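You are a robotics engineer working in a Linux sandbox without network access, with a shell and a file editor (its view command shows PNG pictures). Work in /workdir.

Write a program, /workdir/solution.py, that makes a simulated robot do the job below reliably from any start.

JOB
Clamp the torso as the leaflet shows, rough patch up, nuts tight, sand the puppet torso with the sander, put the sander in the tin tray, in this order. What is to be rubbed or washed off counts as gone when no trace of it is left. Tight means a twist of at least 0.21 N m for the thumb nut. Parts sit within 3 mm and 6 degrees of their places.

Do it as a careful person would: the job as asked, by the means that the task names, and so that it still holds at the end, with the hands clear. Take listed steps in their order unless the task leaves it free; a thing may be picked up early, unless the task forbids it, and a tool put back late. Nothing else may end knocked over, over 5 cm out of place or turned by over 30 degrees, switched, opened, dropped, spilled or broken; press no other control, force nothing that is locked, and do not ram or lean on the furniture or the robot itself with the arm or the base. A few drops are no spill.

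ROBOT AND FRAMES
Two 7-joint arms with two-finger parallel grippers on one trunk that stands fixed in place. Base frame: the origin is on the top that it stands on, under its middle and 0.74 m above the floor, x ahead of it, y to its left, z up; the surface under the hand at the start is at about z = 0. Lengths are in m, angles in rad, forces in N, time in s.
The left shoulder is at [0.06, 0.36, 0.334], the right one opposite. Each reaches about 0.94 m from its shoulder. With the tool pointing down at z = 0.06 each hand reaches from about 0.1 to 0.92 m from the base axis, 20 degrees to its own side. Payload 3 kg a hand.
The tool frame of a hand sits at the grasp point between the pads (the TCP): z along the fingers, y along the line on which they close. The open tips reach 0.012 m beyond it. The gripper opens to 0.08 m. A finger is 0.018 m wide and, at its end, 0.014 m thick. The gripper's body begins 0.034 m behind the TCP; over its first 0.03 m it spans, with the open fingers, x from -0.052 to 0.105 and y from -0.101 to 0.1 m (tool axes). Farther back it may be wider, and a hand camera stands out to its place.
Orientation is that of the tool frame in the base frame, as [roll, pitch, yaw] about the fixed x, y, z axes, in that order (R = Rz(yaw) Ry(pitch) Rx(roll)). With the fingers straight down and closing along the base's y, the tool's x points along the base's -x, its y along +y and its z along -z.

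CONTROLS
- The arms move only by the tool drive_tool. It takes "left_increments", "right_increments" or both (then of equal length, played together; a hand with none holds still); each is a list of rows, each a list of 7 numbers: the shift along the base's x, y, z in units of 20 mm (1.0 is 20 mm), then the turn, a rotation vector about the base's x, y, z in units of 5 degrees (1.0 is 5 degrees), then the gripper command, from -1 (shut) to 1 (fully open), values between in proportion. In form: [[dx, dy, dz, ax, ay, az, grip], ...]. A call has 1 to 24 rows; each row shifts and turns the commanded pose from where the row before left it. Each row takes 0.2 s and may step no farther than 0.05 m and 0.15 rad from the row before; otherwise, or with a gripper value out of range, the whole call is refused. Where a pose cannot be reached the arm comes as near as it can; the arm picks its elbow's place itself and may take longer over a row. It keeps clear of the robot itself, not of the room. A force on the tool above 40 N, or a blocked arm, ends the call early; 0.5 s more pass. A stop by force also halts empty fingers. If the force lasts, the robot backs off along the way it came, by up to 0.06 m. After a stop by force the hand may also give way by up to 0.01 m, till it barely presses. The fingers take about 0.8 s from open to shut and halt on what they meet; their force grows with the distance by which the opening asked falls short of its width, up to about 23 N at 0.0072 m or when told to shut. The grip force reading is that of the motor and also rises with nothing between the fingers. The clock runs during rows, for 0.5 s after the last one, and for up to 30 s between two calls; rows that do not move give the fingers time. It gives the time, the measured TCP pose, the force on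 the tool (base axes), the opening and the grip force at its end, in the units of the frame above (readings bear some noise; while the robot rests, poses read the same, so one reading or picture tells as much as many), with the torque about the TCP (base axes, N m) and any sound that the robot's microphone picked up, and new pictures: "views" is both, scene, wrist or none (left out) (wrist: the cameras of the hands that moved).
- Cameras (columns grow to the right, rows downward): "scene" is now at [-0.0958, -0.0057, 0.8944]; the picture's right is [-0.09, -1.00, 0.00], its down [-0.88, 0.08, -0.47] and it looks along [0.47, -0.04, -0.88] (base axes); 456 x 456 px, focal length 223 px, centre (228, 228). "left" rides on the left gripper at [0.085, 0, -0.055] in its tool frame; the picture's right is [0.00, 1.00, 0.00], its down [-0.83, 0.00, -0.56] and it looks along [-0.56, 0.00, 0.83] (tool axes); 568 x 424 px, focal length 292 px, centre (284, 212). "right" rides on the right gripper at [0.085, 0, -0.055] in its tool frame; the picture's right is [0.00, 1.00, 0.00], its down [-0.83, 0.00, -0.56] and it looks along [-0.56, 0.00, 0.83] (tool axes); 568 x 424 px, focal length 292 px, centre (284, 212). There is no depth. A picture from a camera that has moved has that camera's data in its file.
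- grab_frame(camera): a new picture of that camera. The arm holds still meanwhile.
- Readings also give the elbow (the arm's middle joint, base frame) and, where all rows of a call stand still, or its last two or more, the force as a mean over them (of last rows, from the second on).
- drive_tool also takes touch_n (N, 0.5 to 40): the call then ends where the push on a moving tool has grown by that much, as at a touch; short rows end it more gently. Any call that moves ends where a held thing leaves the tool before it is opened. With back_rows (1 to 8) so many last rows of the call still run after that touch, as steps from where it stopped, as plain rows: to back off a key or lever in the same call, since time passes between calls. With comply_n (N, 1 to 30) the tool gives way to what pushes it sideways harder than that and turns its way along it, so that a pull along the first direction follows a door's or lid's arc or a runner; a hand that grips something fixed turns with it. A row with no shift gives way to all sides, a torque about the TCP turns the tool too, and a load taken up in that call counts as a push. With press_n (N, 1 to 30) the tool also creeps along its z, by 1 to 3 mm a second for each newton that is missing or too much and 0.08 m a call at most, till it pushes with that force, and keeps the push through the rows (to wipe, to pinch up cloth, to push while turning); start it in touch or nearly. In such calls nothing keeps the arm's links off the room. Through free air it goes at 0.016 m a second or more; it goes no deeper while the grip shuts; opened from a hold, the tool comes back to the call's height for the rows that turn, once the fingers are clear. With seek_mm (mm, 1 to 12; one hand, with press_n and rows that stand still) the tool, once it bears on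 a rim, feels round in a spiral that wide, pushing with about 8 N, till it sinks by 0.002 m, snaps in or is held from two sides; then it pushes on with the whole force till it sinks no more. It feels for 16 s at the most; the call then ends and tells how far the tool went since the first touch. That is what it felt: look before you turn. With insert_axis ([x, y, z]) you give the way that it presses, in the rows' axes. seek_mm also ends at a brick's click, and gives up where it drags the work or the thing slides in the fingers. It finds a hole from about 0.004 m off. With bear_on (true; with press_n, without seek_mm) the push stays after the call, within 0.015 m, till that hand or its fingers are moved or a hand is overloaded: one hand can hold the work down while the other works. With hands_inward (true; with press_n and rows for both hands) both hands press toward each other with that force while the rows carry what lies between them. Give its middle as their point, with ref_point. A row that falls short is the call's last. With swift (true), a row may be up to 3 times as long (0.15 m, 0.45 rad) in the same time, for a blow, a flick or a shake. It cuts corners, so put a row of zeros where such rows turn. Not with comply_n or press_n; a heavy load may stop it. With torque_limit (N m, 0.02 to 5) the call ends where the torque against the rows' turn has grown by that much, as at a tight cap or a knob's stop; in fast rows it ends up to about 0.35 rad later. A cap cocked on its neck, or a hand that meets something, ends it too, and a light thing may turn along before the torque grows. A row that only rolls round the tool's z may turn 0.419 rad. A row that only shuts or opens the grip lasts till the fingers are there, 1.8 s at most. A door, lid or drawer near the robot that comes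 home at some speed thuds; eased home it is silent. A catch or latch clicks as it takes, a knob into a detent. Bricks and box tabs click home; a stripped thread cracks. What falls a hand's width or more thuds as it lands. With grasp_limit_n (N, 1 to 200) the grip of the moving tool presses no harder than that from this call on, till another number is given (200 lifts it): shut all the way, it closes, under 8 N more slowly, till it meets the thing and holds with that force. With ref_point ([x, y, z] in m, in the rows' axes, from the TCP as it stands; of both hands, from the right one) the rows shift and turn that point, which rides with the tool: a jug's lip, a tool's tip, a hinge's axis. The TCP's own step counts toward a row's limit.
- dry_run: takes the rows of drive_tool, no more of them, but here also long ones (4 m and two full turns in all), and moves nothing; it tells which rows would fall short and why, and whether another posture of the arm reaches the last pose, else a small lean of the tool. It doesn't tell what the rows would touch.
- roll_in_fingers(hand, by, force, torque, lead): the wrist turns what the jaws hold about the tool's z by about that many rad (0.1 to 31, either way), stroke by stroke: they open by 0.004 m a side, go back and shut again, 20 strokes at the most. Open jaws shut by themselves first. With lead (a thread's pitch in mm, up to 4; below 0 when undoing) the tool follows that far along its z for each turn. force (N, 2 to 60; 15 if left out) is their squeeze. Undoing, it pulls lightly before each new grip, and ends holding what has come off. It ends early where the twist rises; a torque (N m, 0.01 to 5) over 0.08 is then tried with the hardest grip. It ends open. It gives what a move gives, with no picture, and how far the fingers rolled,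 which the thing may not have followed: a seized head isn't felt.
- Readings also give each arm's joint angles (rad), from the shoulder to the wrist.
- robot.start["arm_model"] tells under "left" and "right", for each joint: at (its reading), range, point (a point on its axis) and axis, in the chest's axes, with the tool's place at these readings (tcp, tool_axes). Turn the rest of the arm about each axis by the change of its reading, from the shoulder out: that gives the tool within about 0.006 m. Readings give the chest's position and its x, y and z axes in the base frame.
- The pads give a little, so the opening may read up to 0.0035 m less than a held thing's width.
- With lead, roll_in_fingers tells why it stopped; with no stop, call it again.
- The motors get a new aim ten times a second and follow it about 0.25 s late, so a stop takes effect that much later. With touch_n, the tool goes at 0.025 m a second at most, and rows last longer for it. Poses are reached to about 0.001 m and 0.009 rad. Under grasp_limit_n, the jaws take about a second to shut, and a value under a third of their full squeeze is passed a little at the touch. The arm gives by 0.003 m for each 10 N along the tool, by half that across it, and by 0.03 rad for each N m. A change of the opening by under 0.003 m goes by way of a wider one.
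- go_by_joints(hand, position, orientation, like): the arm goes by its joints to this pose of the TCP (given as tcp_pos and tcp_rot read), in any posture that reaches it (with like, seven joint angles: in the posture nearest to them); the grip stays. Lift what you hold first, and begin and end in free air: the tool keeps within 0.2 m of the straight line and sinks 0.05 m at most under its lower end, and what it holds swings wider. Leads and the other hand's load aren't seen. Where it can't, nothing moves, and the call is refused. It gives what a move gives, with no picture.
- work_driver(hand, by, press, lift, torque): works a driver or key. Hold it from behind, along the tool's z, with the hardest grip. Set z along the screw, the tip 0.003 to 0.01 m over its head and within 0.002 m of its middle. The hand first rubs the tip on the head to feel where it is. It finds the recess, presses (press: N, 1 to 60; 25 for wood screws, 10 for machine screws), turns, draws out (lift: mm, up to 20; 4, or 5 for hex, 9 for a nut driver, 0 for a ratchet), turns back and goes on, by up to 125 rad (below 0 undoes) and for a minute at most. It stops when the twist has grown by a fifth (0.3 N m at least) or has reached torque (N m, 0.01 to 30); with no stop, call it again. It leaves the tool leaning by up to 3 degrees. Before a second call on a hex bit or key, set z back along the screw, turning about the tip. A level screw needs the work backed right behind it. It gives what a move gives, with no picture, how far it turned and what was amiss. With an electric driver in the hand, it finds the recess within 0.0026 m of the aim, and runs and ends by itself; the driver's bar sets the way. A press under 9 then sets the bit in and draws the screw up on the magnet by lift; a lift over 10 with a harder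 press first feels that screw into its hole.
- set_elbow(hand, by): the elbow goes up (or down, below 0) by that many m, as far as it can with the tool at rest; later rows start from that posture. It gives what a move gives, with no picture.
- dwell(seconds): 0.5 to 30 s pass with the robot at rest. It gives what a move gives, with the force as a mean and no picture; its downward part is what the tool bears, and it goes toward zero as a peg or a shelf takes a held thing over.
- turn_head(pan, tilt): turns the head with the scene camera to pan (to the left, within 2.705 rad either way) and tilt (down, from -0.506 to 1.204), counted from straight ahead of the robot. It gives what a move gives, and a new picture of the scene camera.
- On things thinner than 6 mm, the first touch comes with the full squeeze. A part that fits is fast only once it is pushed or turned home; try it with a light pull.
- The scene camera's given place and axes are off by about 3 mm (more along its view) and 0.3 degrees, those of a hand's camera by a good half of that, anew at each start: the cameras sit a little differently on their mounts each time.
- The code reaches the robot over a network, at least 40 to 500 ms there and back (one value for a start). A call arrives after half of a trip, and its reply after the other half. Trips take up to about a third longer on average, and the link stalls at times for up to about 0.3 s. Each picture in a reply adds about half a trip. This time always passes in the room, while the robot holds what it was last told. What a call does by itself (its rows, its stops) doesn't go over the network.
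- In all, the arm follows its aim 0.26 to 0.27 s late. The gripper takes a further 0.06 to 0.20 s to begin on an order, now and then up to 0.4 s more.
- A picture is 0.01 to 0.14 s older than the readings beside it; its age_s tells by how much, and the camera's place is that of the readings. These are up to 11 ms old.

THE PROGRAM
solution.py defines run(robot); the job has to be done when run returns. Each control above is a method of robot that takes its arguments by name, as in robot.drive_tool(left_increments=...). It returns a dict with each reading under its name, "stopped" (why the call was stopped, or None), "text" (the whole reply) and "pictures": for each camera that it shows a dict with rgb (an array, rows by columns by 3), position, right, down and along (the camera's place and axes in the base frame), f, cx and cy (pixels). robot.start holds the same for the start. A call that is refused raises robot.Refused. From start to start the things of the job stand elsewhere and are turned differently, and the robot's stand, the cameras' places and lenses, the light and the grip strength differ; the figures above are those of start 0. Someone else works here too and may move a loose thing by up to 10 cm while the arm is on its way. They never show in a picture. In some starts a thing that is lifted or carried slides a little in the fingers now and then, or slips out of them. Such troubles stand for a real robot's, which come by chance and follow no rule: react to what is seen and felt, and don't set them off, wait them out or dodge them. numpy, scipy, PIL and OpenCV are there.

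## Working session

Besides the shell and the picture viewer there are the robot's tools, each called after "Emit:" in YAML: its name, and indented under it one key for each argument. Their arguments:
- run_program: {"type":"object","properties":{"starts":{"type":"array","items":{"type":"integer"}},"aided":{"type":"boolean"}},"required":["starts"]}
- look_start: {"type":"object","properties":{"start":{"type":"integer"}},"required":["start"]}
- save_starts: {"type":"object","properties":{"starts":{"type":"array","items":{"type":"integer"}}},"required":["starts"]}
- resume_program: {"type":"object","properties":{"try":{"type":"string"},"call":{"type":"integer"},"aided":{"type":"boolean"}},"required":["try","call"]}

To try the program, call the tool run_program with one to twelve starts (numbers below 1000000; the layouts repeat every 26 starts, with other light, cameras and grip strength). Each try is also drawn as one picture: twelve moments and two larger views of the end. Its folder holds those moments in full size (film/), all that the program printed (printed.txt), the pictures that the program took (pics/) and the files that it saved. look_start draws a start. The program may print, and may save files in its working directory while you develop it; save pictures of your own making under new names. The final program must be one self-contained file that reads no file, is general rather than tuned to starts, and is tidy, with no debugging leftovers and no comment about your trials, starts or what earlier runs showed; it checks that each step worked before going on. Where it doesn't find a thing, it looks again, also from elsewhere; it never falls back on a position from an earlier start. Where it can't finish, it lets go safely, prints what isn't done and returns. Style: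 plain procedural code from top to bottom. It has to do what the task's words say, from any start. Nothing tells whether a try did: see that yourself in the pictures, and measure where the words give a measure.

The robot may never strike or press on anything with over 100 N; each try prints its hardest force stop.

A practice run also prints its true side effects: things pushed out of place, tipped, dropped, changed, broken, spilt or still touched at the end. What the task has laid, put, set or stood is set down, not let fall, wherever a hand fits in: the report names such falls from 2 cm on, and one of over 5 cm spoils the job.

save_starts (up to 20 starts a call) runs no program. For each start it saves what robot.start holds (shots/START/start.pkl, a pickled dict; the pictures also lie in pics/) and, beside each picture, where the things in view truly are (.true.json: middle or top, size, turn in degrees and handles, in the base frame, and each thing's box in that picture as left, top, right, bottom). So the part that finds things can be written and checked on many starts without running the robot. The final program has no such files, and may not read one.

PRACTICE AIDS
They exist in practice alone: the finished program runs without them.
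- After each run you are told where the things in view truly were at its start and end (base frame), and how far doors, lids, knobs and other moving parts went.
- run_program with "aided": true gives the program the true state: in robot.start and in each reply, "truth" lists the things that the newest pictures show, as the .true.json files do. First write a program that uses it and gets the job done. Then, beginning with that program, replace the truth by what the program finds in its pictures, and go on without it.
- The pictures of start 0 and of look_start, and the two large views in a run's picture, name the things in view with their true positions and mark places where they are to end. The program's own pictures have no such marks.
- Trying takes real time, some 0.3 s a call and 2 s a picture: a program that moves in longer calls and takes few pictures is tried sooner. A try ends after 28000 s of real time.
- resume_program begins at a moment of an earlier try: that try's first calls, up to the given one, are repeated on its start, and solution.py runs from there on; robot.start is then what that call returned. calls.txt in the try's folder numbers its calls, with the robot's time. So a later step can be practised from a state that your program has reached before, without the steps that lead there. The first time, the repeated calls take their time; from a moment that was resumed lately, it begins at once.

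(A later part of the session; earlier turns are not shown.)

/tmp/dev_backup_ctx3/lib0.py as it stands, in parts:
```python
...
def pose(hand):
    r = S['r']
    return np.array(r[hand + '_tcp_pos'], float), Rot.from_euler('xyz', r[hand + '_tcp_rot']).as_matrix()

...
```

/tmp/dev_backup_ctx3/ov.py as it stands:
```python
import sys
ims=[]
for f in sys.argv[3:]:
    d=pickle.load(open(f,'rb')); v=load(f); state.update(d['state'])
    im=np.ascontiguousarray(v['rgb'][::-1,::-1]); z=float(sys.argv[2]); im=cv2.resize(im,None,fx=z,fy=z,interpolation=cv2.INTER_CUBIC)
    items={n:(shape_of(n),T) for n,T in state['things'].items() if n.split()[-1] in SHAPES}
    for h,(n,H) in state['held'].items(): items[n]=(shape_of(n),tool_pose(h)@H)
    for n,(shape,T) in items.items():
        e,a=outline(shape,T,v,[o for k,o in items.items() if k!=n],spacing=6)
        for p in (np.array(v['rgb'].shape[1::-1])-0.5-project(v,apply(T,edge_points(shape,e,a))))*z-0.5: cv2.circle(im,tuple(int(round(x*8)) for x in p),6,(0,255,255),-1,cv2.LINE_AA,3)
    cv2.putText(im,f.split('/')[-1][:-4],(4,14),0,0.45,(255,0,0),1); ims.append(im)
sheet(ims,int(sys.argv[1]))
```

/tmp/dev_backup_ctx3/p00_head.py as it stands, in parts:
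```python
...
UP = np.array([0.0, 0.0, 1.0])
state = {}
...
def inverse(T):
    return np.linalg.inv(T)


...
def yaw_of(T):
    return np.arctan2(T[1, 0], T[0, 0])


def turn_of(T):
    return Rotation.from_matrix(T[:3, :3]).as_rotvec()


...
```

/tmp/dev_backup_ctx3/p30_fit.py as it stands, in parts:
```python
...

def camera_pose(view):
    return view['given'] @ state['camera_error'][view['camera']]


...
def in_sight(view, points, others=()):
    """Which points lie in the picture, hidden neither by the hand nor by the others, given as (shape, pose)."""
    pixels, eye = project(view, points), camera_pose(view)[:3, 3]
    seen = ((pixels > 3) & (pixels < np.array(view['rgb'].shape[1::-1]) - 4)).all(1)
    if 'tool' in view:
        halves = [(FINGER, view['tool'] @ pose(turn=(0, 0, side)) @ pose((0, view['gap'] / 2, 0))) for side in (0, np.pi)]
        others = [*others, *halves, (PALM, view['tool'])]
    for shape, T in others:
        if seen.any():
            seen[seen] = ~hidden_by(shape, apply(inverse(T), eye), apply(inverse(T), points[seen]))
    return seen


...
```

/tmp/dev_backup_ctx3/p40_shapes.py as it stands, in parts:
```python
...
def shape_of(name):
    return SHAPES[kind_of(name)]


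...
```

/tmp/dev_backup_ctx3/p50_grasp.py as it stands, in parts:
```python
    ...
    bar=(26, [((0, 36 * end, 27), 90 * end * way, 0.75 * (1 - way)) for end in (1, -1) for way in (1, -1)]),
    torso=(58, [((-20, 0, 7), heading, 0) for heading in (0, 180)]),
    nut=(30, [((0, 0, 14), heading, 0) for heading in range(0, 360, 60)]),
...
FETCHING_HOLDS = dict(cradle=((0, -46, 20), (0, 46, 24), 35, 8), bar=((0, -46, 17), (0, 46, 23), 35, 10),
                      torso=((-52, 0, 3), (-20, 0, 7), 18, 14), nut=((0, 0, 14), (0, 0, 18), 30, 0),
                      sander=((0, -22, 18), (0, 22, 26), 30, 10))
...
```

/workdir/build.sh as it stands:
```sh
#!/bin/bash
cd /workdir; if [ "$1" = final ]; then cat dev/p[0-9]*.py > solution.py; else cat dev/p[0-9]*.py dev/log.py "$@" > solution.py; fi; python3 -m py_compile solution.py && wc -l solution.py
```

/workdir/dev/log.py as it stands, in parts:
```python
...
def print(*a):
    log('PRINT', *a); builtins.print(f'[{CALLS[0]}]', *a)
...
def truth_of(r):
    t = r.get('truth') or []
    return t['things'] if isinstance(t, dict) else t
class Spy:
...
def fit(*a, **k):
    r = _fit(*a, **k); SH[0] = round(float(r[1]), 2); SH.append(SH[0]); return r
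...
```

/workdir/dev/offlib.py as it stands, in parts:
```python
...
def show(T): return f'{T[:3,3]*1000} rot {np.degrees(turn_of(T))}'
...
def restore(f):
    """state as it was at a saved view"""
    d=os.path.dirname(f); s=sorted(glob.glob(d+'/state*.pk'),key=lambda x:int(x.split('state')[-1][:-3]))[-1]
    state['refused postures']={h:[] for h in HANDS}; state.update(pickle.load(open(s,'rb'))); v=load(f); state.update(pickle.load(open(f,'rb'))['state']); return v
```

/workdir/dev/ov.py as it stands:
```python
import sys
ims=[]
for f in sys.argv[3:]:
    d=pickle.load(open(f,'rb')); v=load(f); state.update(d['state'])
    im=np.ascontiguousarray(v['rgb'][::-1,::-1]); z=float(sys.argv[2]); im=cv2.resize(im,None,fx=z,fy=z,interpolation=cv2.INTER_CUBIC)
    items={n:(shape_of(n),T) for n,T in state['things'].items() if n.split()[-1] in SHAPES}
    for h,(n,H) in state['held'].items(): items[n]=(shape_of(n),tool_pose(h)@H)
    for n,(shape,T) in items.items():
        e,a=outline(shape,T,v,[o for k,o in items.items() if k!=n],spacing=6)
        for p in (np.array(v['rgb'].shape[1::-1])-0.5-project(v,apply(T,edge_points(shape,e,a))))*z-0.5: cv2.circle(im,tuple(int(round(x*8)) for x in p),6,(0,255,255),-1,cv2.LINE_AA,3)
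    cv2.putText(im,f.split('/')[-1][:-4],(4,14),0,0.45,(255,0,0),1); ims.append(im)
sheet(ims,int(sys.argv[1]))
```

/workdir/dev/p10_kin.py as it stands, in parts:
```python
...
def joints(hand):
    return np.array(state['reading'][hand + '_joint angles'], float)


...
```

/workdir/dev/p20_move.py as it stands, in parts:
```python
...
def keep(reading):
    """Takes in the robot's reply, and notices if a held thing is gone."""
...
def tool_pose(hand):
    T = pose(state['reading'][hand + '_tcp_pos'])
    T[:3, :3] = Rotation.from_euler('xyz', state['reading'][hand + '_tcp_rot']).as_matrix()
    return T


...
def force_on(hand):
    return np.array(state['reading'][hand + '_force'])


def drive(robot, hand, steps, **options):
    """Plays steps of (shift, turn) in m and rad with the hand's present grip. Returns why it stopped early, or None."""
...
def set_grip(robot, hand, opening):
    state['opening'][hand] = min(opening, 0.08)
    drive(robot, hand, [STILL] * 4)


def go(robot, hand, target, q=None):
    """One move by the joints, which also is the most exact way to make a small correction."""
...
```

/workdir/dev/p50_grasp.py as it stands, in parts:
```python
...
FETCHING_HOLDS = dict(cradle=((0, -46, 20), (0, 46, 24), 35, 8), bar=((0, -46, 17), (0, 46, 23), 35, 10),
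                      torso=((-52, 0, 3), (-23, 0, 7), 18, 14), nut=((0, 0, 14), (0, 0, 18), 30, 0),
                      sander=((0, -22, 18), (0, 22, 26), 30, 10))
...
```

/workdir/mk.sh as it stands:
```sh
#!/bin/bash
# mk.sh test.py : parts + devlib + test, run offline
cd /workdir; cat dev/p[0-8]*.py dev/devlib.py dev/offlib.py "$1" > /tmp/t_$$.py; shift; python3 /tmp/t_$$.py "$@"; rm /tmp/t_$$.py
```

```bash
cd /workdir && head -12 runs/037_start6/printed.txt | cut -c1-220; sed -n '/\[5[5-9]\]/,/\[80\]/p' runs/037_start6/log.txt | cut -c1-330
```

```text
[array([0.26, 0.26, 0.76, 1.33,  inf,  inf,  inf, 4.38, 0.79, 0.28, 0.26, 0.26]), array([ inf,  inf, 7.09, 0.55, 0.36, 0.36, 0.36, 0.36, 0.36, 0.6 , 2.94,  inf])]
0.02009999999999995
0 [2.7 1.6 0.4] pos [ 0.89  0.12 -0.4 ] turned 2.70 F [ 2.9 -1.3  2.6] tq [-0.03  0.03  0.03] gap 31.1 grip 35.8 t 404.1 None
1 [ 2.9 -0.2  0.6] pos [ 0.79  0.12 -0.3 ] turned 2.70 F [ 1.7 -0.4  3.1] tq [0.03 0.02 0.  ] gap 30.8 grip 35.5 t 416.4 None
2 [2.8 1.1 0. ] pos [ 1.29  0.02 -0.4 ] turned 2.70 F [ 6.   0.3 -0.2] tq [0.   0.05 0.02] gap 31.4 grip 35.9 t 427.9 None
3 [2.1 0.5 0.4] pos [ 1.19 -0.28  0.  ] turned 2.70 F [ 3.7 -0.7  0.8] tq [0.02 0.01 0.01] gap 30.4 grip 35.9 t 439.3 None
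4 [ 3.   2.4 -0.5] pos [ 1.09  0.12 -0.2 ] turned 2.70 F [ 3.3 -0.6  0.3] tq [-0.01  0.05  0.06] gap 30.7 grip 35.8 t 450.3 None
5 [ 2.6  3.2 -0.3] pos [ 1.19 -0.08  0.  ] turned 2.71 F [ 3.3 -0.8  0.1] tq [-0.23  0.07 -0.03] gap 30.5 grip 35.6 t 461.6 None
6 [2.4 0.6 0.5] pos [ 0.99 -0.08 -0.2 ] turned 2.70 F [ 2.1  0.1 -0.6] tq [-0.02  0.04 -0.06] gap 30.7 grip 36.0 t 472.8 None
7 [1.8 2.3 0.3] pos [ 1.19 -0.08  0.  ] turned 2.70 F [4.2 1.1 0.2] tq [-0.03  0.08 -0.06] gap 30.6 grip 35.5 t 483.8 None
8 [ 3.1 -0.2 -0.7] pos [ 1.29  0.02 -0.4 ] turned 2.71 F [ 2.8  0.6 -0.1] tq [ 0.01  0.03 -0.03] gap 30.5 grip 35.1 t 494.8 None
9 [ 3.3  2.6 -0.6] pos [ 1.19  0.02 -0.1 ] turned 2.70 F [ 3.2  0.  -0.2] tq [ 0.02 -0.07  0.02] gap 31.0 grip 35.7 t 506.3 None
[55]   drive r {'torque_limit': 0.15} [315.6  67.   94.6] F [3.7 4.8 0.7] gap 30.7  
[56]   drive r  [315.6  67.1  94.5] F [ 0.5 -0.6 -0.1] gap 45.4  
[57]   go_by r  [314.5  67.2  95. ] F [-0.4 -0.1  0.6] gap 45.4  
[58]   drive r  [315.2  67.4  95.4] F [ 2.   2.2 -0.9] gap 30.8  
[59]   drive r {'torque_limit': 0.15} [315.4  67.2  94.9] F [2.2 0.3 0.4] gap 30.8  
[60]   drive r  [314.5  67.2  94.7] F [0.6 1.  0.3] gap 45.4  
[61]   go_by r  [311.2  51.   87.8] F [-1.8 -5.6  2.7] gap 45.4 stopped (right hand): the force on the tool passed its limit at 54 N (the readings are from after the stop) UNLIKE [ 1.1   0.29 -0.07  2.43  0.03  0.47 -0.24] [ 1.01  0.29  0.02  2.41 -0.02  0.44 -1.05]
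[62]   drive r  [310.   43.3  85.5] F [ -6.2 -25.5   3.4] gap 0.0  
[63]   drive r {'torque_limit': 0.15} [302.3  42.8  85.7] F [-1.2 -4.3  0.6] gap 0.0 stopped in row 3 (right hand): the torque grew by the amount asked 
[64] v002 right
[65]   drive r  [302.3  42.3  85.5] F [-0.6  1.  -0.1] gap 46.5  
[66]   go_by r  [310.5  52.5  91.4] F [-0.6  0.6  1.3] gap 46.5 stopped (right hand): the force on the tool passed its limit at 58 N (the readings are from after the stop) UNLIKE [ 1.02  0.28  0.    2.44 -0.01  0.46 -0.64] [ 1.01  0.29  0.02  2.41 -0.02  0.44 -1.05]
[67]   drive r  [310.1  42.2  89.3] F [ 0.8 -5.8  3.5] gap 0.0  
[68]   drive r {'torque_limit': 0.2} [304.2  40.8  87.2] F [-0.4 -1.8  0.1] gap 0.0 stopped in row 19 (right hand): the torque grew by the amount asked 
[69] v003 right
[70]   drive r  [308.7  30.3  86.5] F [-9.1  0.7  0.2] gap 37.4 stopped in row 1 (right hand): the force on the tool passed its limit at 42 N (the readings are from after the stop) 
[71]   go_by r  [315.7  44.1  91. ] F [1.  0.6 0.5] gap 36.5 stopped (right hand): the force on the tool passed its limit at 40 N (the readings are from after the stop) UNLIKE [ 1.02  0.27 -0.01  2.44  0.02  0.46 -0.56] [ 1.01  0.29  0.02  2.41 -0.02  0.44 -1.05]
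[72]   drive r  [314.8  42.4  89.7] F [ 0.1 -3.9  0.9] gap 0.0  
[73]   drive r {'torque_limit': 0.25} [309.5  38.2  89.9] F [-0.5 -3.7  1.7] gap 0.0 stopped in row 18 (right hand): the torque grew by the amount asked 
[74] v004 right
[75]   drive r  [308.4  38.1  89.9] F [-2.3 -2.   1.3] gap 46.3  
[76]   go_by r  [314.4  66.5  95.3] F [-0.7  0.7  0.4] gap 46.3  
[77]   drive r  [315.6  67.1  95.5] F [ 4.4  1.4 -0.5] gap 30.5  
[78]   drive r {'torque_limit': 0.3} [315.6  67.1  95.4] F [ 0.3 -0.5  1.9] gap 30.5 stopped in row 7 (right hand): the torque grew by the amount asked 
[79] v005 right
[80]   drive r  [315.5  67.1  95.4] F [-0.9  0.  -1.2] gap 45.5  
```

```bash
cd /workdir && head -3 runs/037_start6/calls.txt; grep -n "" runs/037_start6/calls.txt | sed -n '250,272p' ; wc -l runs/037_start6/calls.txt; grep -B3 -A3 "force on the tool passed" runs/035_start11/log.txt | cut -c1-200; ls runs/037_start6/film
```

```text
1 3.9 s go_by_joints
2 6.0 s go_by_joints
3 7.8 s go_by_joints
250:250 517.6 s drive_tool
251:251 519.7 s drive_tool
252:252 524.2 s go_by_joints
253:253 526.2 s drive_tool
254:254 528.7 s drive_tool
255:255 531.1 s drive_tool
256:256 535.6 s go_by_joints
257:257 537.7 s drive_tool
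258:258 540.2 s drive_tool
259:259 542.2 s drive_tool
260:260 545.7 s go_by_joints
261:261 548.2 s drive_tool
262:262 549.5 s drive_tool
263:263 550.0 s grab_frame
264:264 553.3 s drive_tool
265:265 555.6 s go_by_joints
266:266 557.8 s drive_tool
267:267 564.2 s drive_tool
268:268 564.8 s grab_frame
269:269 566.6 s drive_tool
270:270 569.0 s go_by_joints
271:271 571.3 s drive_tool
272:272 578.7 s drive_tool
321 runs/037_start6/calls.txt
[199] ===== run the second nut down t 525.8 cpu 45
[200]   roll_ l {'by': 20, 'torque': 0.32} [398.2  53.6  94.9] F [ 0.1  0.1 -0.3] gap 47.9 fingers rolled: 15.882 / strokes: 6 
[201]   roll_ l {'by': 20, 'torque': 0.32} [398.1  53.2  91.3] F [-0.4 -0.4  0.4] gap 47.9 fingers rolled: 16.406 / strokes: 6 
[202]   roll_ l {'by': 20, 'torque': 0.32} [415.5  71.4  90.3] F [ 0.3  0.9 -1.3] gap 0.0 stopped: the force on the tool passed its limit at 40 N (the readings are from after the stop) 
[202] PRINT Setback in "run the second nut down": turning the nut was cut short: the force on the tool passed its limit at 40 N (the readings are from after the stop); the commanded pose is now the me
[203]   drive l  [415.5  71.5  90.2] F [-0.6  0.3  0.3] gap 13.9  
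[204]   drive l  [414.7  71.8 144.2] F [0.4 0.9 0.7] gap 13.9  
[205]   drive r  [ 418.6 -430.1  715.4] F [ 0.4 -0.3 -0.2] gap 53.7  
00_0s.png
01_22s.png
02_57s.png
03_96s.png
04_126s.png
05_157s.png
06_202s.png
07_256s.png
08_318s.png
09_446s.png
10_554s.png
11_673s.png
```

```bash
cd /workdir && cat > dev/r4.py <<'EOF'
def run(robot):
    robot = Spy(robot)
    restore(robot, '/workdir/runs/035_start6/state199.pk'); hand = 'right'; state['opening'][hand] = 0.046
    np.set_printoptions(precision=2, suppress=True)
    P = builtins.print
    T = tool_pose(hand)
    def rd(): r = state['reading']; return f"pos {(tool_pose(hand)[:3,3]-T[:3,3])*1000} turned {turn_of(inverse(T) @ tool_pose(hand))[2]:.2f} F {force_on(hand)} q {joints(hand)} t {r['time_s']}"
    P(rd())
    for k in range(9):
        s = drive(robot, hand, [(np.zeros(3), 0.3 * UP)]); P(rd(), s or '')
    for k in range(4):
        s = drive(robot, hand, [(np.zeros(3), -2.7 / 7 * UP)] * 7); P(rd(), s or '')
        s = drive(robot, hand, [(np.zeros(3), 2.7 / 7 * UP)] * 7); P(rd(), s or '')
    q = joints(hand); T1 = tool_pose(hand)
    for k in range(3):
        s = drive(robot, hand, [(np.zeros(3), -2.7 / 7 * UP)] * 7); P(rd(), s or '')
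        s = go(robot, hand, T1, q); P('go', rd(), s)
        if not s: break
EOF
./build.sh dev/r4.py
```

```text
1507 solution.py
```

Emit:
resume_program:
  try: "037_start6"
  call: 259
  aided: true

```text
start 6: the program ran to its end; ended at 580 s after 19 calls; force stops 1, the hardest at 55 N; side effects: jig bar is still touched; picture: runs/038_start6/film.png
truly, at the start (base frame, m): waist cradle middle [0.173, 0.091, 0.017], turned 169.0 degrees; puppet torso middle [0.429, 0.239, 0.03], turned 121.0 degrees; clamp bar middle [0.187, -0.198, 0.013], turned -113.0 degrees; thumb nut middle [0.209, -0.001, 0.009], turned 131.0 degrees; thumb nut middle [0.252, -0.149, 0.009], turned -67.0 degrees; sander middle [0.368, -0.204, 0.016], turned 2.0 degrees; jig tray top [0.44, -0.345, 0.004], turned -120.0 degrees; leaflet middle [0.625, -0.059, 0.133], turned -99.0 degrees; torso rest middle [0.439, 0.248, 0.014], turned -131.0 degrees; tin tray middle [0.44, -0.345, 0.009], turned -120.0 degrees
truly, at the end (base frame, m): waist cradle middle [0.357, 0.061, 0.035], turned 81.0 degrees; puppet torso middle [0.349, 0.011, 0.052], turned -99.0 degrees; clamp bar middle [0.357, 0.061, 0.065], turned -99.0 degrees; thumb nut middle [0.315, 0.067, 0.087], turned -162.0 degrees; thumb nut middle [0.252, -0.149, 0.009], turned -67.0 degrees; sander middle [0.368, -0.204, 0.016], turned 2.0 degrees; jig tray top [0.44, -0.345, 0.004], turned -120.0 degrees; torso rest middle [0.432, 0.242, 0.014], turned -129.0 degrees; leaflet middle [0.625, -0.059, 0.133], turned -99.0 degrees; tin tray middle [0.44, -0.345, 0.009], turned -120.0 degrees
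pos [0. 0. 0.] turned 0.00 F [0.8 0.4 0. ] q [ 1.46  0.32 -0.39  2.4   0.27  0.46  1.45] t 543.5
pos [-1.2 -0.4  1. ] turned -0.31 F [-0.1 -0.7 -0.4] q [ 1.39  0.31 -0.33  2.4   0.22  0.46  1.17] t 544.8 
pos [-1.5 -0.2  0.9] turned -0.61 F [-0.3  0.2 -1.1] q [ 1.33  0.3  -0.28  2.4   0.18  0.45  0.9 ] t 546.0 
pos [-1.1 -0.2  0.7] turned -0.91 F [-0.9  0.1  0.1] q [ 1.27  0.3  -0.22  2.4   0.14  0.45  0.63] t 547.3 
pos [-0.8 -0.3  0.3] turned -1.21 F [-0.4  0.7  0.3] q [ 1.21  0.29 -0.16  2.4   0.1   0.45  0.36] t 548.5 
pos [-0.6 -0.4  0.2] turned -1.51 F [-0.3  0.1 -0.6] q [ 1.15  0.29 -0.1   2.41  0.07  0.45  0.09] t 549.7 
pos [-1.2 -0.4  0.1] turned -1.81 F [-0.3  0.5  0.3] q [ 1.09  0.29 -0.05  2.41  0.03  0.44 -0.18] t 550.9 
pos [-1.1  0.3  1.2] turned -2.11 F [-0.2  0.5 -0.1] q [ 1.07  0.29 -0.03  2.41  0.01  0.45 -0.47] t 552.1 
pos [-0.8  0.2  1.1] turned -2.41 F [ 0.2 -0.5  0.1] q [ 1.    0.29  0.03  2.41 -0.03  0.45 -0.74] t 553.4 
pos [-0.9  0.2  1.2] turned -2.71 F [ 0.7 -0.8  0.4] q [ 0.94  0.29  0.08  2.41 -0.07  0.44 -1.02] t 554.6 
pos [-1.3 -0.7  0.6] turned 0.00 F [-0.1 -0.1 -0.4] q [ 1.42  0.31 -0.36  2.4   0.25  0.45  1.47] t 557.0 
pos [-1.3 -0.4  0.5] turned -2.71 F [ 0.2 -0.6  1. ] q [ 0.96  0.29  0.06  2.41 -0.05  0.45 -1.03] t 559.5 
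pos [-1.5  0.   0.6] turned 0.00 F [-0.3  0.4 -0.2] q [ 1.44  0.31 -0.37  2.4   0.26  0.46  1.46] t 561.9 
pos [-1.4  0.1  0.4] turned -2.71 F [ 0.7 -0.2 -0.5] q [ 0.94  0.29  0.09  2.4  -0.07  0.45 -1.01] t 564.3 
pos [-1.7  0.2  0.9] turned 0.01 F [0.3 1.4 0. ] q [ 1.45  0.31 -0.39  2.4   0.27  0.46  1.46] t 566.9 
pos [-1.7  0.5  0.9] turned -2.71 F [ 0.8 -0.4  0.4] q [ 0.95  0.29  0.08  2.41 -0.07  0.45 -1.02] t 569.3 
pos [-1.3 -0.4  0. ] turned 0.00 F [ 0.2 -0.4 -0.5] q [ 1.42  0.31 -0.35  2.4   0.25  0.45  1.47] t 571.7 
pos [-1.7 -0.1 -0.5] turned -2.71 F [-0.2  0.  -0.2] q [ 0.95  0.29  0.08  2.41 -0.06  0.45 -1.02] t 574.3 
pos [-1.1  0.5  0. ] turned 0.01 F [ 0.7  0.5 -0.2] q [ 1.43  0.32 -0.36  2.4   0.26  0.46  1.46] t 576.7 
go pos [ -4.  -16.1  -6.7] turned -1.86 F [-1.2 -3.   1.7] q [ 1.07  0.29 -0.05  2.43  0.01  0.47 -0.23] t 580.1 False
```

```bash
cd /workdir && cut -c1-200 runs/038_start6/printed.txt
```

```text
pos [0. 0. 0.] turned 0.00 F [0.8 0.4 0. ] q [ 1.46  0.32 -0.39  2.4   0.27  0.46  1.45] t 543.5
pos [-1.2 -0.4  1. ] turned -0.31 F [-0.1 -0.7 -0.4] q [ 1.39  0.31 -0.33  2.4   0.22  0.46  1.17] t 544.8 
pos [-1.5 -0.2  0.9] turned -0.61 F [-0.3  0.2 -1.1] q [ 1.33  0.3  -0.28  2.4   0.18  0.45  0.9 ] t 546.0 
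pos [-1.1 -0.2  0.7] turned -0.91 F [-0.9  0.1  0.1] q [ 1.27  0.3  -0.22  2.4   0.14  0.45  0.63] t 547.3 
pos [-0.8 -0.3  0.3] turned -1.21 F [-0.4  0.7  0.3] q [ 1.21  0.29 -0.16  2.4   0.1   0.45  0.36] t 548.5 
pos [-0.6 -0.4  0.2] turned -1.51 F [-0.3  0.1 -0.6] q [ 1.15  0.29 -0.1   2.41  0.07  0.45  0.09] t 549.7 
pos [-1.2 -0.4  0.1] turned -1.81 F [-0.3  0.5  0.3] q [ 1.09  0.29 -0.05  2.41  0.03  0.44 -0.18] t 550.9 
pos [-1.1  0.3  1.2] turned -2.11 F [-0.2  0.5 -0.1] q [ 1.07  0.29 -0.03  2.41  0.01  0.45 -0.47] t 552.1 
pos [-0.8  0.2  1.1] turned -2.41 F [ 0.2 -0.5  0.1] q [ 1.    0.29  0.03  2.41 -0.03  0.45 -0.74] t 553.4 
pos [-0.9  0.2  1.2] turned -2.71 F [ 0.7 -0.8  0.4] q [ 0.94  0.29  0.08  2.41 -0.07  0.44 -1.02] t 554.6 
pos [-1.3 -0.7  0.6] turned 0.00 F [-0.1 -0.1 -0.4] q [ 1.42  0.31 -0.36  2.4   0.25  0.45  1.47] t 557.0 
pos [-1.3 -0.4  0.5] turned -2.71 F [ 0.2 -0.6  1. ] q [ 0.96  0.29  0.06  2.41 -0.05  0.45 -1.03] t 559.5 
pos [-1.5  0.   0.6] turned 0.00 F [-0.3  0.4 -0.2] q [ 1.44  0.31 -0.37  2.4   0.26  0.46  1.46] t 561.9 
pos [-1.4  0.1  0.4] turned -2.71 F [ 0.7 -0.2 -0.5] q [ 0.94  0.29  0.09  2.4  -0.07  0.45 -1.01] t 564.3 
pos [-1.7  0.2  0.9] turned 0.01 F [0.3 1.4 0. ] q [ 1.45  0.31 -0.39  2.4   0.27  0.46  1.46] t 566.9 
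pos [-1.7  0.5  0.9] turned -2.71 F [ 0.8 -0.4  0.4] q [ 0.95  0.29  0.08  2.41 -0.07  0.45 -1.02] t 569.3 
pos [-1.3 -0.4  0. ] turned 0.00 F [ 0.2 -0.4 -0.5] q [ 1.42  0.31 -0.35  2.4   0.25  0.45  1.47] t 571.7 
pos [-1.7 -0.1 -0.5] turned -2.71 F [-0.2  0.  -0.2] q [ 0.95  0.29  0.08  2.41 -0.06  0.45 -1.02] t 574.3 
pos [-1.1  0.5  0. ] turned 0.01 F [ 0.7  0.5 -0.2] q [ 1.43  0.32 -0.36  2.4   0.26  0.46  1.46] t 576.7 
go pos [ -4.  -16.1  -6.7] turned -1.86 F [-1.2 -3.   1.7] q [ 1.07  0.29 -0.05  2.43  0.01  0.47 -0.23] t 580.1 False
```

```bash
cd /workdir && cat > dev/r4.py <<'EOF'
def run(robot):
    robot = Spy(robot)
    restore(robot, '/workdir/runs/035_start6/state199.pk'); hand = 'right'; state['opening'][hand] = 0.046
    np.set_printoptions(precision=2, suppress=True)
    P = builtins.print
    drive(robot, hand, [(np.zeros(3), 2.7 / 7 * UP)] * 7)
    T = tool_pose(hand)
    def yaw():
        t = truth_of(robot.grab_frame(camera=hand)); return [(x['yaw'] % 360, x['centre'][2]) for x in t if x['name'] == 'thumb nut' and x['centre'][2] > 0.05]
    def tq(n=5):
        v = [state['reading'][hand + '_ft_torque'][2]] + [keep(robot.dwell(seconds=0.5))[hand + '_ft_torque'][2] for _ in range(n)]
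        return np.array(v)
    set_grip(robot, hand, 0); P(yaw())
    drive(robot, hand, [(np.zeros(3), -0.15 * UP)] * 4)
    for k in range(16):
        drive(robot, hand, [(np.zeros(3), -0.03 * UP)] * 4); v = tq()
        P(round(turn_of(inverse(T) @ tool_pose(hand))[2], 2), v, round(v.mean(), 2), yaw())
    for k in range(4):
        set_grip(robot, hand, 0.046); drive(robot, hand, [(np.zeros(3), 2.1 / 7 * UP)] * 7); set_grip(robot, hand, 0)
        drive(robot, hand, [(np.zeros(3), -2.1 / 7 * UP)] * 7); v = tq(); P('fast', v, round(v.mean(), 2), yaw())
    set_grip(robot, hand, 0.046); P(yaw())
EOF
./build.sh dev/r4.py
```

```text
1510 solution.py
```

Emit:
resume_program:
  try: "037_start6"
  call: 259
  aided: true

```text
start 6: the program ran to its end; ended at 787 s after 158 calls; force stops 0; side effects: none; picture: runs/039_start6/film.png
truly, at the start (base frame, m): waist cradle middle [0.173, 0.091, 0.017], turned 169.0 degrees; puppet torso middle [0.429, 0.239, 0.03], turned 121.0 degrees; clamp bar middle [0.187, -0.198, 0.013], turned -113.0 degrees; thumb nut middle [0.209, -0.001, 0.009], turned 131.0 degrees; thumb nut middle [0.252, -0.149, 0.009], turned -67.0 degrees; sander middle [0.368, -0.204, 0.016], turned 2.0 degrees; jig tray top [0.44, -0.345, 0.004], turned -120.0 degrees; leaflet middle [0.625, -0.059, 0.133], turned -99.0 degrees; torso rest middle [0.439, 0.248, 0.014], turned -131.0 degrees; tin tray middle [0.44, -0.345, 0.009], turned -120.0 degrees
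truly, at the end (base frame, m): waist cradle middle [0.357, 0.061, 0.035], turned 81.0 degrees; puppet torso middle [0.349, 0.011, 0.052], turned -99.0 degrees; clamp bar middle [0.357, 0.06, 0.065], turned -99.0 degrees; thumb nut middle [0.315, 0.067, 0.086], turned 85.0 degrees; thumb nut middle [0.252, -0.149, 0.009], turned -67.0 degrees; sander middle [0.368, -0.204, 0.016], turned 2.0 degrees; jig tray top [0.44, -0.345, 0.004], turned -120.0 degrees; torso rest middle [0.432, 0.242, 0.014], turned -129.0 degrees; leaflet middle [0.625, -0.059, 0.133], turned -99.0 degrees; tin tray middle [0.44, -0.345, 0.009], turned -120.0 degrees
[(198.0, 0.087)]
0.73 [ 0.03  0.07 -0.02  0.01  0.01  0.05] 0.02 [(157.0, 0.087)]
0.85 [0.06 0.03 0.04 0.05 0.03 0.04] 0.04 [(150.0, 0.087)]
0.97 [ 0.02 -0.01  0.    0.06 -0.01 -0.01] 0.01 [(143.0, 0.087)]
1.09 [0.04 0.02 0.02 0.07 0.04 0.04] 0.04 [(136.0, 0.087)]
1.21 [-0.01  0.03  0.04  0.06  0.05  0.08] 0.04 [(130.0, 0.087)]
1.33 [0.08 0.04 0.03 0.02 0.02 0.07] 0.04 [(123.0, 0.086)]
1.45 [0.09 0.08 0.03 0.01 0.03 0.07] 0.05 [(116.0, 0.086)]
1.57 [0.21 0.12 0.07 0.04 0.08 0.05] 0.09 [(109.0, 0.086)]
1.69 [0.29 0.01 0.08 0.06 0.12 0.08] 0.11 [(103.0, 0.086)]
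1.81 [0.29 0.19 0.17 0.1  0.03 0.15] 0.16 [(98.0, 0.086)]
1.93 [0.35 0.25 0.14 0.25 0.2  0.16] 0.22 [(93.0, 0.086)]
2.04 [0.61 0.44 0.18 0.14 0.2  0.12] 0.28 [(87.0, 0.086)]
2.17 [ 0.34  0.18  0.13 -0.04 -0.04  0.04] 0.1 [(87.0, 0.086)]
2.29 [ 0.12  0.08 -0.04 -0.11 -0.12 -0.02] -0.02 [(87.0, 0.086)]
2.41 [0.38 0.23 0.13 0.16 0.11 0.11] 0.19 [(87.0, 0.086)]
2.53 [0.33 0.15 0.11 0.09 0.06 0.04] 0.13 [(86.0, 0.086)]
fast [ 0.34  0.11  0.05 -0.02  0.02  0.03] 0.09 [(86.0, 0.086)]
fast [0.34 0.2  0.12 0.13 0.13 0.04] 0.16 [(86.0, 0.086)]
fast [0.33 0.12 0.08 0.06 0.06 0.01] 0.11 [(85.0, 0.086)]
fast [0.32 0.13 0.09 0.05 0.11 0.01] 0.12 [(85.0, 0.086)]
[(85.0, 0.086)]
```

```bash
cd /workdir && grep -B7 -A12 "slipped" runs/028_start5/log.txt | cut -c1-180; cat > dev/t33.py <<'EOF'
import sys
np.set_printoptions(precision=1,suppress=True)
rng=np.random.default_rng(1)
def measure(hand, view, mode):
    name, in_hand = state['held'][hand]
    shape, freedom = shape_of(name), (0.003, 0.003, 0.003, 0.05, 0.05, 0.05)
    out=[]
    for sl in SL:
        T,share=fit(shape, view['tool'] @ sl @ in_hand, [view], freedom, mode); out.append((share,inverse(view['tool'])@T))
    return out
SL=[pose((x, 0, z), (0, turn, 0)) for x in (0,-0.006,0.006,-0.012,0.012) for z in (0, 0.006) for turn in (0,-0.15,0.15,-0.3,0.3)]
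for f in ['runs/035_start2/v020.pkl','runs/035_start7/v023.pkl','runs/035_start12/v023.pkl','runs/035_start12/v025.pkl']:
    v=restore(f); hand=v['camera']; name,H=state['held'][hand]
    t=[t for t in v['truth'] if t['name']=='puppet torso'][0]
    t0=time.time(); out=measure(hand,v,(8,5,3,2,1.5)); print(f,time.time()-t0, t['centre'],t['yaw'],t['tilt'])
    for i in np.argsort([-o[0] for o in out])[:6]:
        print('  ',i,round(out[i][0],2),show(out[i][1]@inverse(H)),((v['tool']@out[i][1])[:3,3]-t['centre'])*1000)
EOF
./mk.sh dev/t33.py
```

```text
[277]   go_by l  [ 210.2 -213.9   66.1] F [ 0.3 -0.1  0.7] gap 60.8 
[279] v066 left
[280]   drive l {'touch_n': 6} [ 208.4 -214.3   20.3] F [-0.1 -0.5 -0.3] gap 60.8 
[281]   go_by l  [ 209.5 -214.6   20.6] F [-0.2  0.9  0.8] gap 60.8 
[282]   drive l  [ 209.4 -214.5   20.7] F [-0.5  0.3 -0.6] gap 40.6 
[283]   drive l  [ 208.9 -212.9  139.5] F [ 0.1  0.1 -0.5] gap 41.1 
[284]   dwell heard: thud
[284] PRINT Setback in "sand the rough patch": the sander slipped out of the fingers
[285]   drive l  [ 208.8 -214.2  139.6] F [-0.6  0.3  0.2] gap 14.1 
[286]   drive l  [ 208.8 -214.   145.9] F [0.2 0.3 0.4] gap 14.1 
[287]   go_by l  [ 258.7 -101.1  205.5] F [0.4 0.3 0.3] gap 14.1 
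[288]   go_by l  [ 205.6 -185.3  275.4] F [0.2 0.8 0.3] gap 14.1 
[290] v067 left
[290] search sander 0.94 [ 213.3 -210.9    0. ] r[  0.    0.  -53.8] 
[290] best_grasp sander n=2 cost 6.4 left
[290] best_grasp sander n=900 cost 1.5 left
[291]   go_by l  [ 328.  -175.2  377.2] F [ 0.4 -0.5 -0.6] gap 14.1 
[292]   go_by l  [ 210.8 -213.   153.7] F [ 0.7 -0.6 -0.3] gap 14.1 
[293]   drive l  [ 210.8 -212.9  154.2] F [ 0.3  1.  -0.8] gap 61.4 
[295] v068 left
runs/035_start2/v020.pkl 4.386422395706177 [0.291, -0.096, 0.143] -55.0 2
   20 0.44 [ 4.  -1.1 -0.1] rot [ 2.3 -1.   0.7] [ 1.  -0.7  0.6]
   0 0.34 [ 1.5 -2.6 -0.8] rot [-4.5 -0.8  0.2] [0.1 1.8 1.5]
   7 0.29 [ 1.9 -1.8  4.4] rot [-1.2  6.9  0.8] [ 0.5  0.5 -0.6]
   1 0.26 [ 1.8 -1.8  0.3] rot [-1.1 -4.   0.3] [-0.2  1.7 -1. ]
   23 0.24 [ 4.8 -0.3  0.3] rot [  4.4 -12.9   2. ] [-0.4 -0.  -4.5]
   15 0.23 [-2.8  0.3  2.6] rot [ 4.3 -1.7  0.4] [-3.9  4.3 -2.4]
runs/035_start7/v023.pkl 3.3449134826660156 [0.112, 0.167, 0.149] -97.0 1
   0 0.31 [ 2.6 -1.5 -0.8] rot [0.8 0.  0.1] [ 1.  -0.7  0.1]
   11 0.24 [-5.  -1.1 -0.8] rot [-0.1 -7.4  1.3] [ 1.3  7.3 -0.1]
   27 0.24 [4.2 0.1 1.9] rot [-1.4  4.1 -0.7] [-0.4 -1.4 -1.4]
   47 0.23 [11.5 -5.3  5.6] rot [-0.5  8.2  3.9] [ 2.2 -7.7 -5.8]
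   5 0.22 [2.  1.8 5.6] rot [ 0.6 -0.9 -1.3] [-1.7  2.3 -6. ]
   15 0.21 [-7.5  0.8  5.3] rot [ 2.5 -2.  -1.4] [ 0.6 11.1 -3.1]
runs/035_start12/v023.pkl 4.058985233306885 [0.209, 0.231, 0.153] -8.0 2
   44 0.23 [12.2 -1.3 -0.1] rot [ 0.9 17.3  0.5] [ 6.  -2.3  4.8]
   20 0.18 [4.8 0.1 0.2] rot [ 0.4 -1.2 -0.4] [-1.2 -1.1 -1.7]
   24 0.18 [ 4.9 -0.1 -1.2] rot [ 0.1 15.7  0.1] [-1.1 -1.8  6. ]
   15 0.18 [-2.2  1.3  2.9] rot [ 0.9 -2.9 -1.2] [-8.5 -0.  -4.4]
   23 0.18 [6.3 0.2 0.7] rot [ -1.5 -17.8   1.4] [-1.7 -1.3 -8.2]
   21 0.17 [5.4 0.4 0.5] rot [ 0.4 -7.3  0. ] [-1.2 -1.4 -4.2]
runs/035_start12/v025.pkl 4.402799606323242 [0.453, -0.312, 0.143] 89.0 3
   44 0.24 [12.6 -0.6 -0.4] rot [ 1.4 16.9  0.2] [1.7 6.9 6.1]
   29 0.18 [ 7.2 -1.2  6.7] rot [ 0.1 18.1  1. ] [ 0.7  1.  -0.2]
   20 0.16 [ 7.1  0.  -0.6] rot [-1.1 -1.5 -0.9] [ 1.3  1.5 -0.1]
   27 0.15 [ 7.1 -0.3  5. ] rot [ 0.2  8.8 -1.6] [ 0.7  1.4 -1.8]
   21 0.15 [ 7.5 -0.2 -1. ] rot [ -0.6 -10.6  -1.6] [ 0.8  1.2 -3. ]
   23 0.15 [7.5 0.7 0.4] rot [ -0.4 -14.7   0.2] [ 2.3  0.5 -5.9]
```

```bash
cd /workdir && ./mk.sh dev/ov.py 3 1 runs/035_start2/v019.pkl runs/035_start2/v020.pkl runs/035_start7/v023.pkl runs/035_start12/v023.pkl runs/035_start12/v025.pkl runs/035_start7/v027.pkl
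```

```text
(no output)
```

View /workdir/v/a.png

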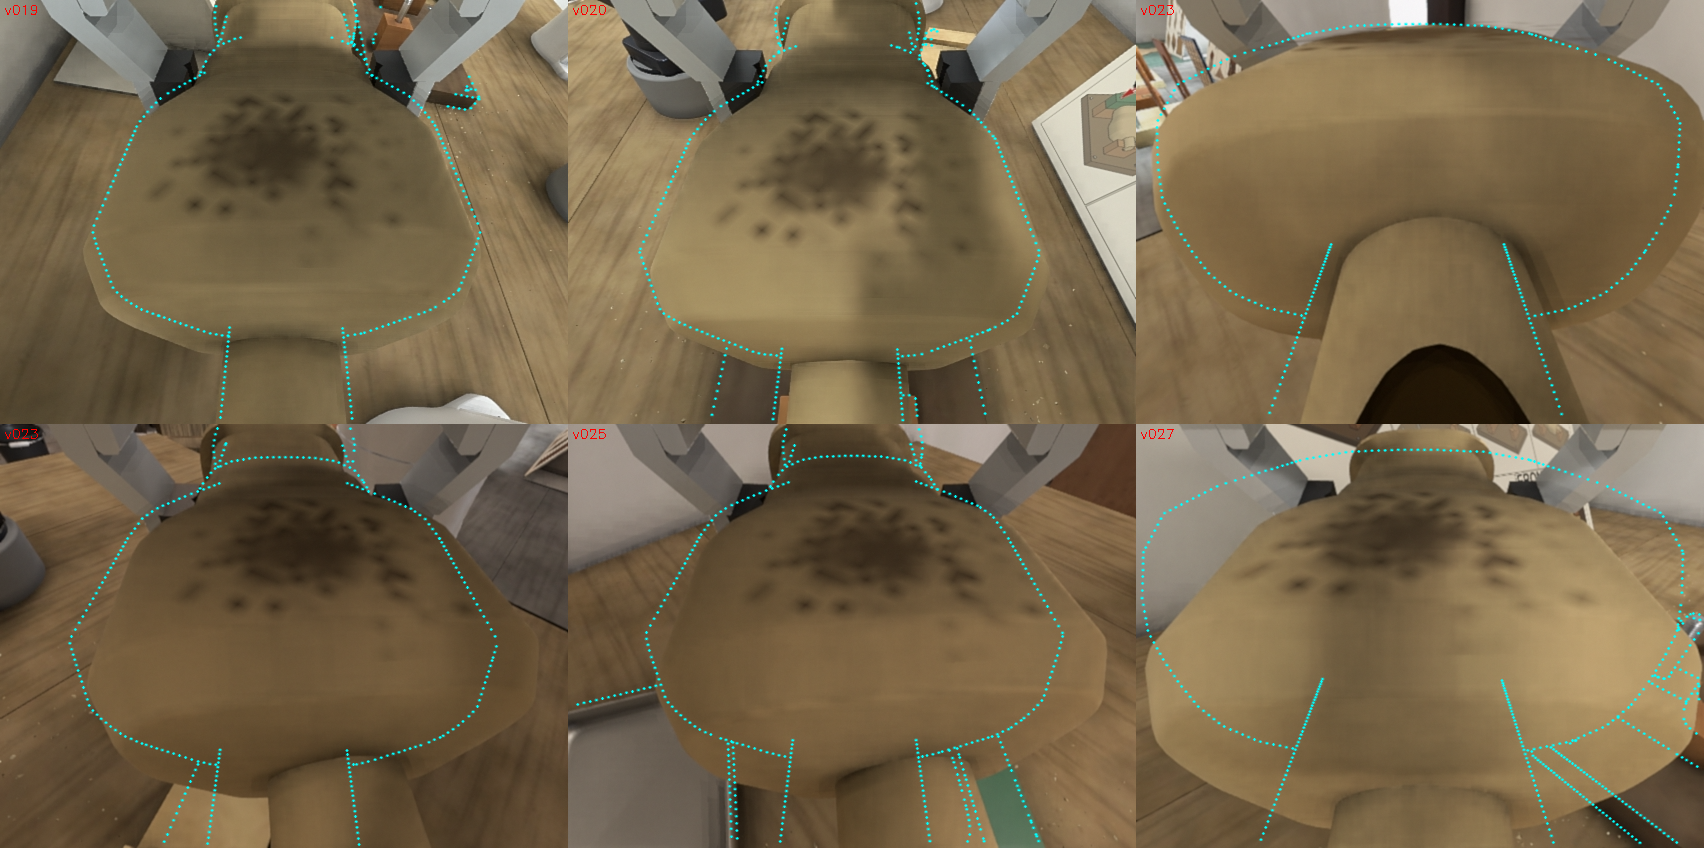

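```bash
cd /workdir && cp /tmp/dev_backup_ctx3/p50_grasp.py dev/p50_grasp.py && python3 - <<'EOF'
def sub(f, a, b):
    s = open(f).read(); assert s.count(a) == 1, (f, a); open(f, 'w').write(s.replace(a, b))
sub('dev/p50_grasp.py', "torso=(58, [((-20, 0, 7), heading, 0) for heading in (0, 180)])", "torso=(58, [((-23, 0, 7), 0, 0), ((-23, 0, 7), 180, 1)])")
sub('dev/p50_grasp.py', "(-20, 0, 7), 18, 14)", "(-23, 0, 7), 18, 14)")
sub('dev/p30_fit.py', '''def camera_pose(view):''', '''def shrunk(view, factor):
    tones = cv2.resize(view['tones'], None, fx=1 / factor, fy=1 / factor, interpolation=cv2.INTER_AREA)
    return {**view, 'tones': tones, 'f': view['f'] / factor, 'centre': (view['centre'] + 0.5) / factor - 0.5}


def camera_pose(view):''')
sub('dev/p30_fit.py', "np.array(view['rgb'].shape[1::-1]) - 4", "np.array(view['tones'].shape[1::-1]) - 4")
EOF
cat > dev/t33.py <<'EOF'
import sys
np.set_printoptions(precision=1,suppress=True)
rng=np.random.default_rng(1)
SL=sorted([(x, z, turn) for x in (0,-0.007,0.007,-0.014,0.014) for z in (0, 0.007) for turn in (0,-0.2,0.2,-0.4,0.4)],key=lambda s:np.linalg.norm(np.array(s)*[1,1,0.03]))
SL=[pose((x,0,z),(0,t,0)) for x,z,t in SL]
def measure(view, name, in_hand, factor, n=len(SL)):
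    shape, freedom = shape_of(name), (0.004, 0.003, 0.004, 0.1, 0.1, 0.1)
    small=shrunk(view,factor); out=[]
    for sl in SL[:n]:
        T,share=fit(shape, view['tool'] @ sl @ in_hand, [small], freedom, (10,7,5,3,2,1.5)); out.append((share,inverse(view['tool'])@T))
    return out
for f in ['runs/035_start2/v019.pkl','runs/035_start2/v020.pkl','runs/035_start7/v023.pkl','runs/035_start7/v027.pkl','runs/035_start12/v023.pkl','runs/035_start12/v025.pkl']:
  for factor in (2,4):
    v=restore(f); hand=v['camera']; name,H=state['held'][hand]
    t=[t for t in v['truth'] if t['name']=='puppet torso'][0]
    t0=time.time(); out=measure(v,name,H,factor); print(f,factor,round(time.time()-t0,1), t['centre'],t['yaw'],t['tilt'], 'first',round(out[0][0],2))
    for i in np.argsort([-o[0] for o in out])[:4]:
        T=v['tool']@out[i][1]
        print('  ',i,round(out[i][0],2),show(out[i][1]@inverse(H)),(T[:3,3]-t['centre'])*1000, round(np.degrees(yaw_of(T))), round(np.degrees(np.arccos(T[2,2]))))
EOF
./mk.sh dev/t33.py
```

```text
runs/035_start2/v019.pkl 2 3.7 [0.237, 0.31, 0.146] 125.0 12 first 0.86
   8 0.89 [4.  0.6 0.3] rot [-0.4 -0.5  0.1] [0.8 0.5 0.1] 125 11
   10 0.87 [4.  0.7 0.3] rot [-0.2 -0.5  0.1] [0.8 0.5 0.1] 125 12
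   1 0.87 [4.  0.7 0.3] rot [-0.2 -0.5  0.1] [0.8 0.5 0.1] 125 12
   7 0.86 [4.  0.7 0.3] rot [-0.1 -0.4  0.1] [0.8 0.5 0.1] 125 12
runs/035_start2/v019.pkl 4 2.4 [0.237, 0.31, 0.146] 125.0 12 first 0.93
   15 0.94 [3.8 0.7 0.6] rot [-0.4 -0.   0.1] [ 0.9  0.5 -0.1] 125 12
   13 0.94 [4.  0.7 0.6] rot [-0.9 -0.5  0.1] [ 0.8  0.5 -0.2] 125 11
   4 0.94 [3.9 0.7 0.5] rot [-0.6 -0.4  0.1] [ 0.9  0.5 -0.1] 125 11
   5 0.93 [4.  0.7 0.5] rot [-0.8 -0.5  0.1] [ 0.8  0.6 -0.1] 125 11
runs/035_start2/v020.pkl 2 4.3 [0.291, -0.096, 0.143] -55.0 2 first 0.87
   1 0.88 [ 3.1 -1.9  0.1] rot [-0.1 -1.6  0. ] [1.  0.6 0.2] -54 2
   12 0.87 [ 3.1 -1.9  0.1] rot [-0.1 -1.6  0. ] [1.  0.6 0.2] -54 2
   0 0.87 [ 3.1 -1.9  0.1] rot [-0.1 -1.6  0. ] [1.  0.6 0.2] -54 2
   3 0.87 [ 3.1 -1.9  0.1] rot [-0.1 -1.6  0. ] [1.  0.6 0.1] -54 2
runs/035_start2/v020.pkl 4 2.1 [0.291, -0.096, 0.143] -55.0 2 first 0.93
   13 0.93 [ 3.  -1.9  0.1] rot [ 0.2 -1.5  0.1] [1.  0.6 0.2] -54 2
   0 0.93 [ 3.  -1.9  0. ] rot [ 0.2 -1.6  0.1] [1.  0.7 0.2] -54 2
   4 0.93 [ 3.  -1.9  0.1] rot [ 0.2 -1.6  0. ] [1.  0.7 0.2] -54 2
   30 0.93 [ 3.1 -1.9 -0. ] rot [ 0.1 -1.8  0.1] [1.  0.6 0.2] -54 2
runs/035_start7/v023.pkl 2 3.4 [0.112, 0.167, 0.149] -97.0 1 first 0.93
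   0 0.93 [ 3.  -0.1 -0.8] rot [ 1.7 -0.4 -1.8] [ 0.3 -1.  -0.1] -97 1
   3 0.78 [ 3.1 -0.2 -0.6] rot [ 1.2 -0.2 -1.6] [ 0.3 -1.  -0.3] -97 2
   5 0.7 [ 4.8 -0.4 -1.5] rot [ 1.6 -0.5 -1.6] [ 0.3 -2.9 -0. ] -97 1
   1 0.5 [ 2.8 -0.3 -4.5] rot [ 2.6 -6.7 -0.5] [-0.  -1.3  1.2] -98 5
runs/035_start7/v023.pkl 4 2.2 [0.112, 0.167, 0.149] -97.0 1 first 1.0
   0 1.0 [ 3.  -0.2 -0.9] rot [ 1.6 -0.5 -1.8] [ 0.3 -1.  -0.1] -97 1
   3 1.0 [ 3.  -0.2 -0.8] rot [ 1.7 -0.4 -1.8] [ 0.3 -1.  -0.1] -97 1
   6 1.0 [ 3.  -0.2 -0.8] rot [ 1.7 -0.4 -1.8] [ 0.3 -1.  -0.1] -97 1
   5 1.0 [ 3.  -0.2 -0.8] rot [ 1.7 -0.4 -1.7] [ 0.3 -1.  -0.1] -97 1
runs/035_start7/v027.pkl 2 3.0 [0.247, 0.113, 0.138] 176.0 10 first 0.14
   1 0.87 [ 8.9 -1.4 -2. ] rot [ 0.8 -9.4  0. ] [ 0.1 -1.7  0.6] 176 10
   10 0.87 [ 8.9 -1.4 -2. ] rot [ 0.8 -9.4  0. ] [ 0.  -1.7  0.6] 176 10
   14 0.55 [ 8.2 -1.3 -1.9] rot [ 0.9 -9.4 -0. ] [ 0.8 -1.7  0.7] 176 10
   27 0.44 [14.  -1.6  0.9] rot [ 1.8 -0.8  1. ] [-4.7 -1.2 -0.8] 175 2
runs/035_start7/v027.pkl 4 1.9 [0.247, 0.113, 0.138] 176.0 10 first 0.18
   16 0.94 [ 8.9 -1.3 -2. ] rot [ 0.9 -9.4  0. ] [ 0.1 -1.6  0.6] 176 10
   30 0.93 [ 8.9 -1.3 -2. ] rot [ 1.  -9.3  0. ] [ 0.1 -1.6  0.5] 176 10
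   13 0.93 [ 8.9 -1.3 -1.9] rot [ 1.  -9.2  0. ] [ 0.1 -1.6  0.5] 176 9
   10 0.91 [ 8.9 -1.4 -2. ] rot [ 0.9 -9.4  0.1] [ 0.1 -1.6  0.6] 176 10
runs/035_start12/v023.pkl 2 3.6 [0.209, 0.231, 0.153] -8.0 2 first 0.94
   0 0.94 [ 4.9 -0.8 -0.1] rot [-2.6  1.2 -5.7] [-0.5  1.5 -0.3] -8 3
   5 0.93 [ 4.9 -0.8 -0.1] rot [-2.6  1.1 -5.7] [-0.5  1.5 -0.3] -8 3
   49 0.42 [13.6 -1.3  4.7] rot [-3.  20.7  1.2] [ 6.8 -2.3  1.3] -16 19
   10 0.41 [ 5.2 -1.4 -1.3] rot [-10.7  -6.7  -3.4] [-0.7  1.  -2.1] -9 10
runs/035_start12/v023.pkl 4 2.2 [0.209, 0.231, 0.153] -8.0 2 first 0.93
   1 0.95 [ 4.9 -0.8 -0.2] rot [-2.5  1.  -5.7] [-0.5  1.5 -0.3] -8 3
   10 0.94 [ 4.9 -0.8 -0.2] rot [-2.5  1.  -5.7] [-0.5  1.5 -0.3] -7 3
   13 0.94 [ 4.9 -0.8 -0.1] rot [-2.5  1.1 -5.7] [-0.5  1.5 -0.3] -8 3
   3 0.93 [ 4.9 -0.8 -0.1] rot [-2.5  1.1 -5.7] [-0.5  1.5 -0.3] -8 3
runs/035_start12/v025.pkl 2 3.3 [0.453, -0.312, 0.143] 89.0 3 first 0.28
   5 0.86 [ 6.6 -0.3 -0.6] rot [-2.4  1.  -5.7] [-0.9  1.3  0.9] 90 2
   10 0.41 [ 6.8 -1.  -1.2] rot [-8.6 -4.3 -3.4] [-0.5  1.2 -0.6] 87 10
   49 0.39 [14.1  2.1  8.3] rot [ 3.1 23.2 -2.3] [ 3.6  7.  -0.4] 85 23
   17 0.36 [ 7.3 -0.5  5.2] rot [ 6.2 10.7  0.2] [ 1.2  1.5 -1.4] 82 12
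runs/035_start12/v025.pkl 4 2.0 [0.453, -0.312, 0.143] 89.0 3 first 0.92
   10 0.96 [ 6.6 -0.4 -0.8] rot [-2.4  0.8 -5.7] [-0.9  1.3  0.9] 90 2
   27 0.93 [ 6.6 -0.4 -0.6] rot [-2.3  1.  -5.7] [-0.9  1.3  0.8] 90 2
   5 0.93 [ 6.6 -0.3 -0.6] rot [-2.2  1.  -5.7] [-0.8  1.3  0.8] 90 2
   0 0.92 [ 6.6 -0.3 -0.6] rot [-2.2  1.  -5.7] [-0.8  1.3  0.8] 90 2
```

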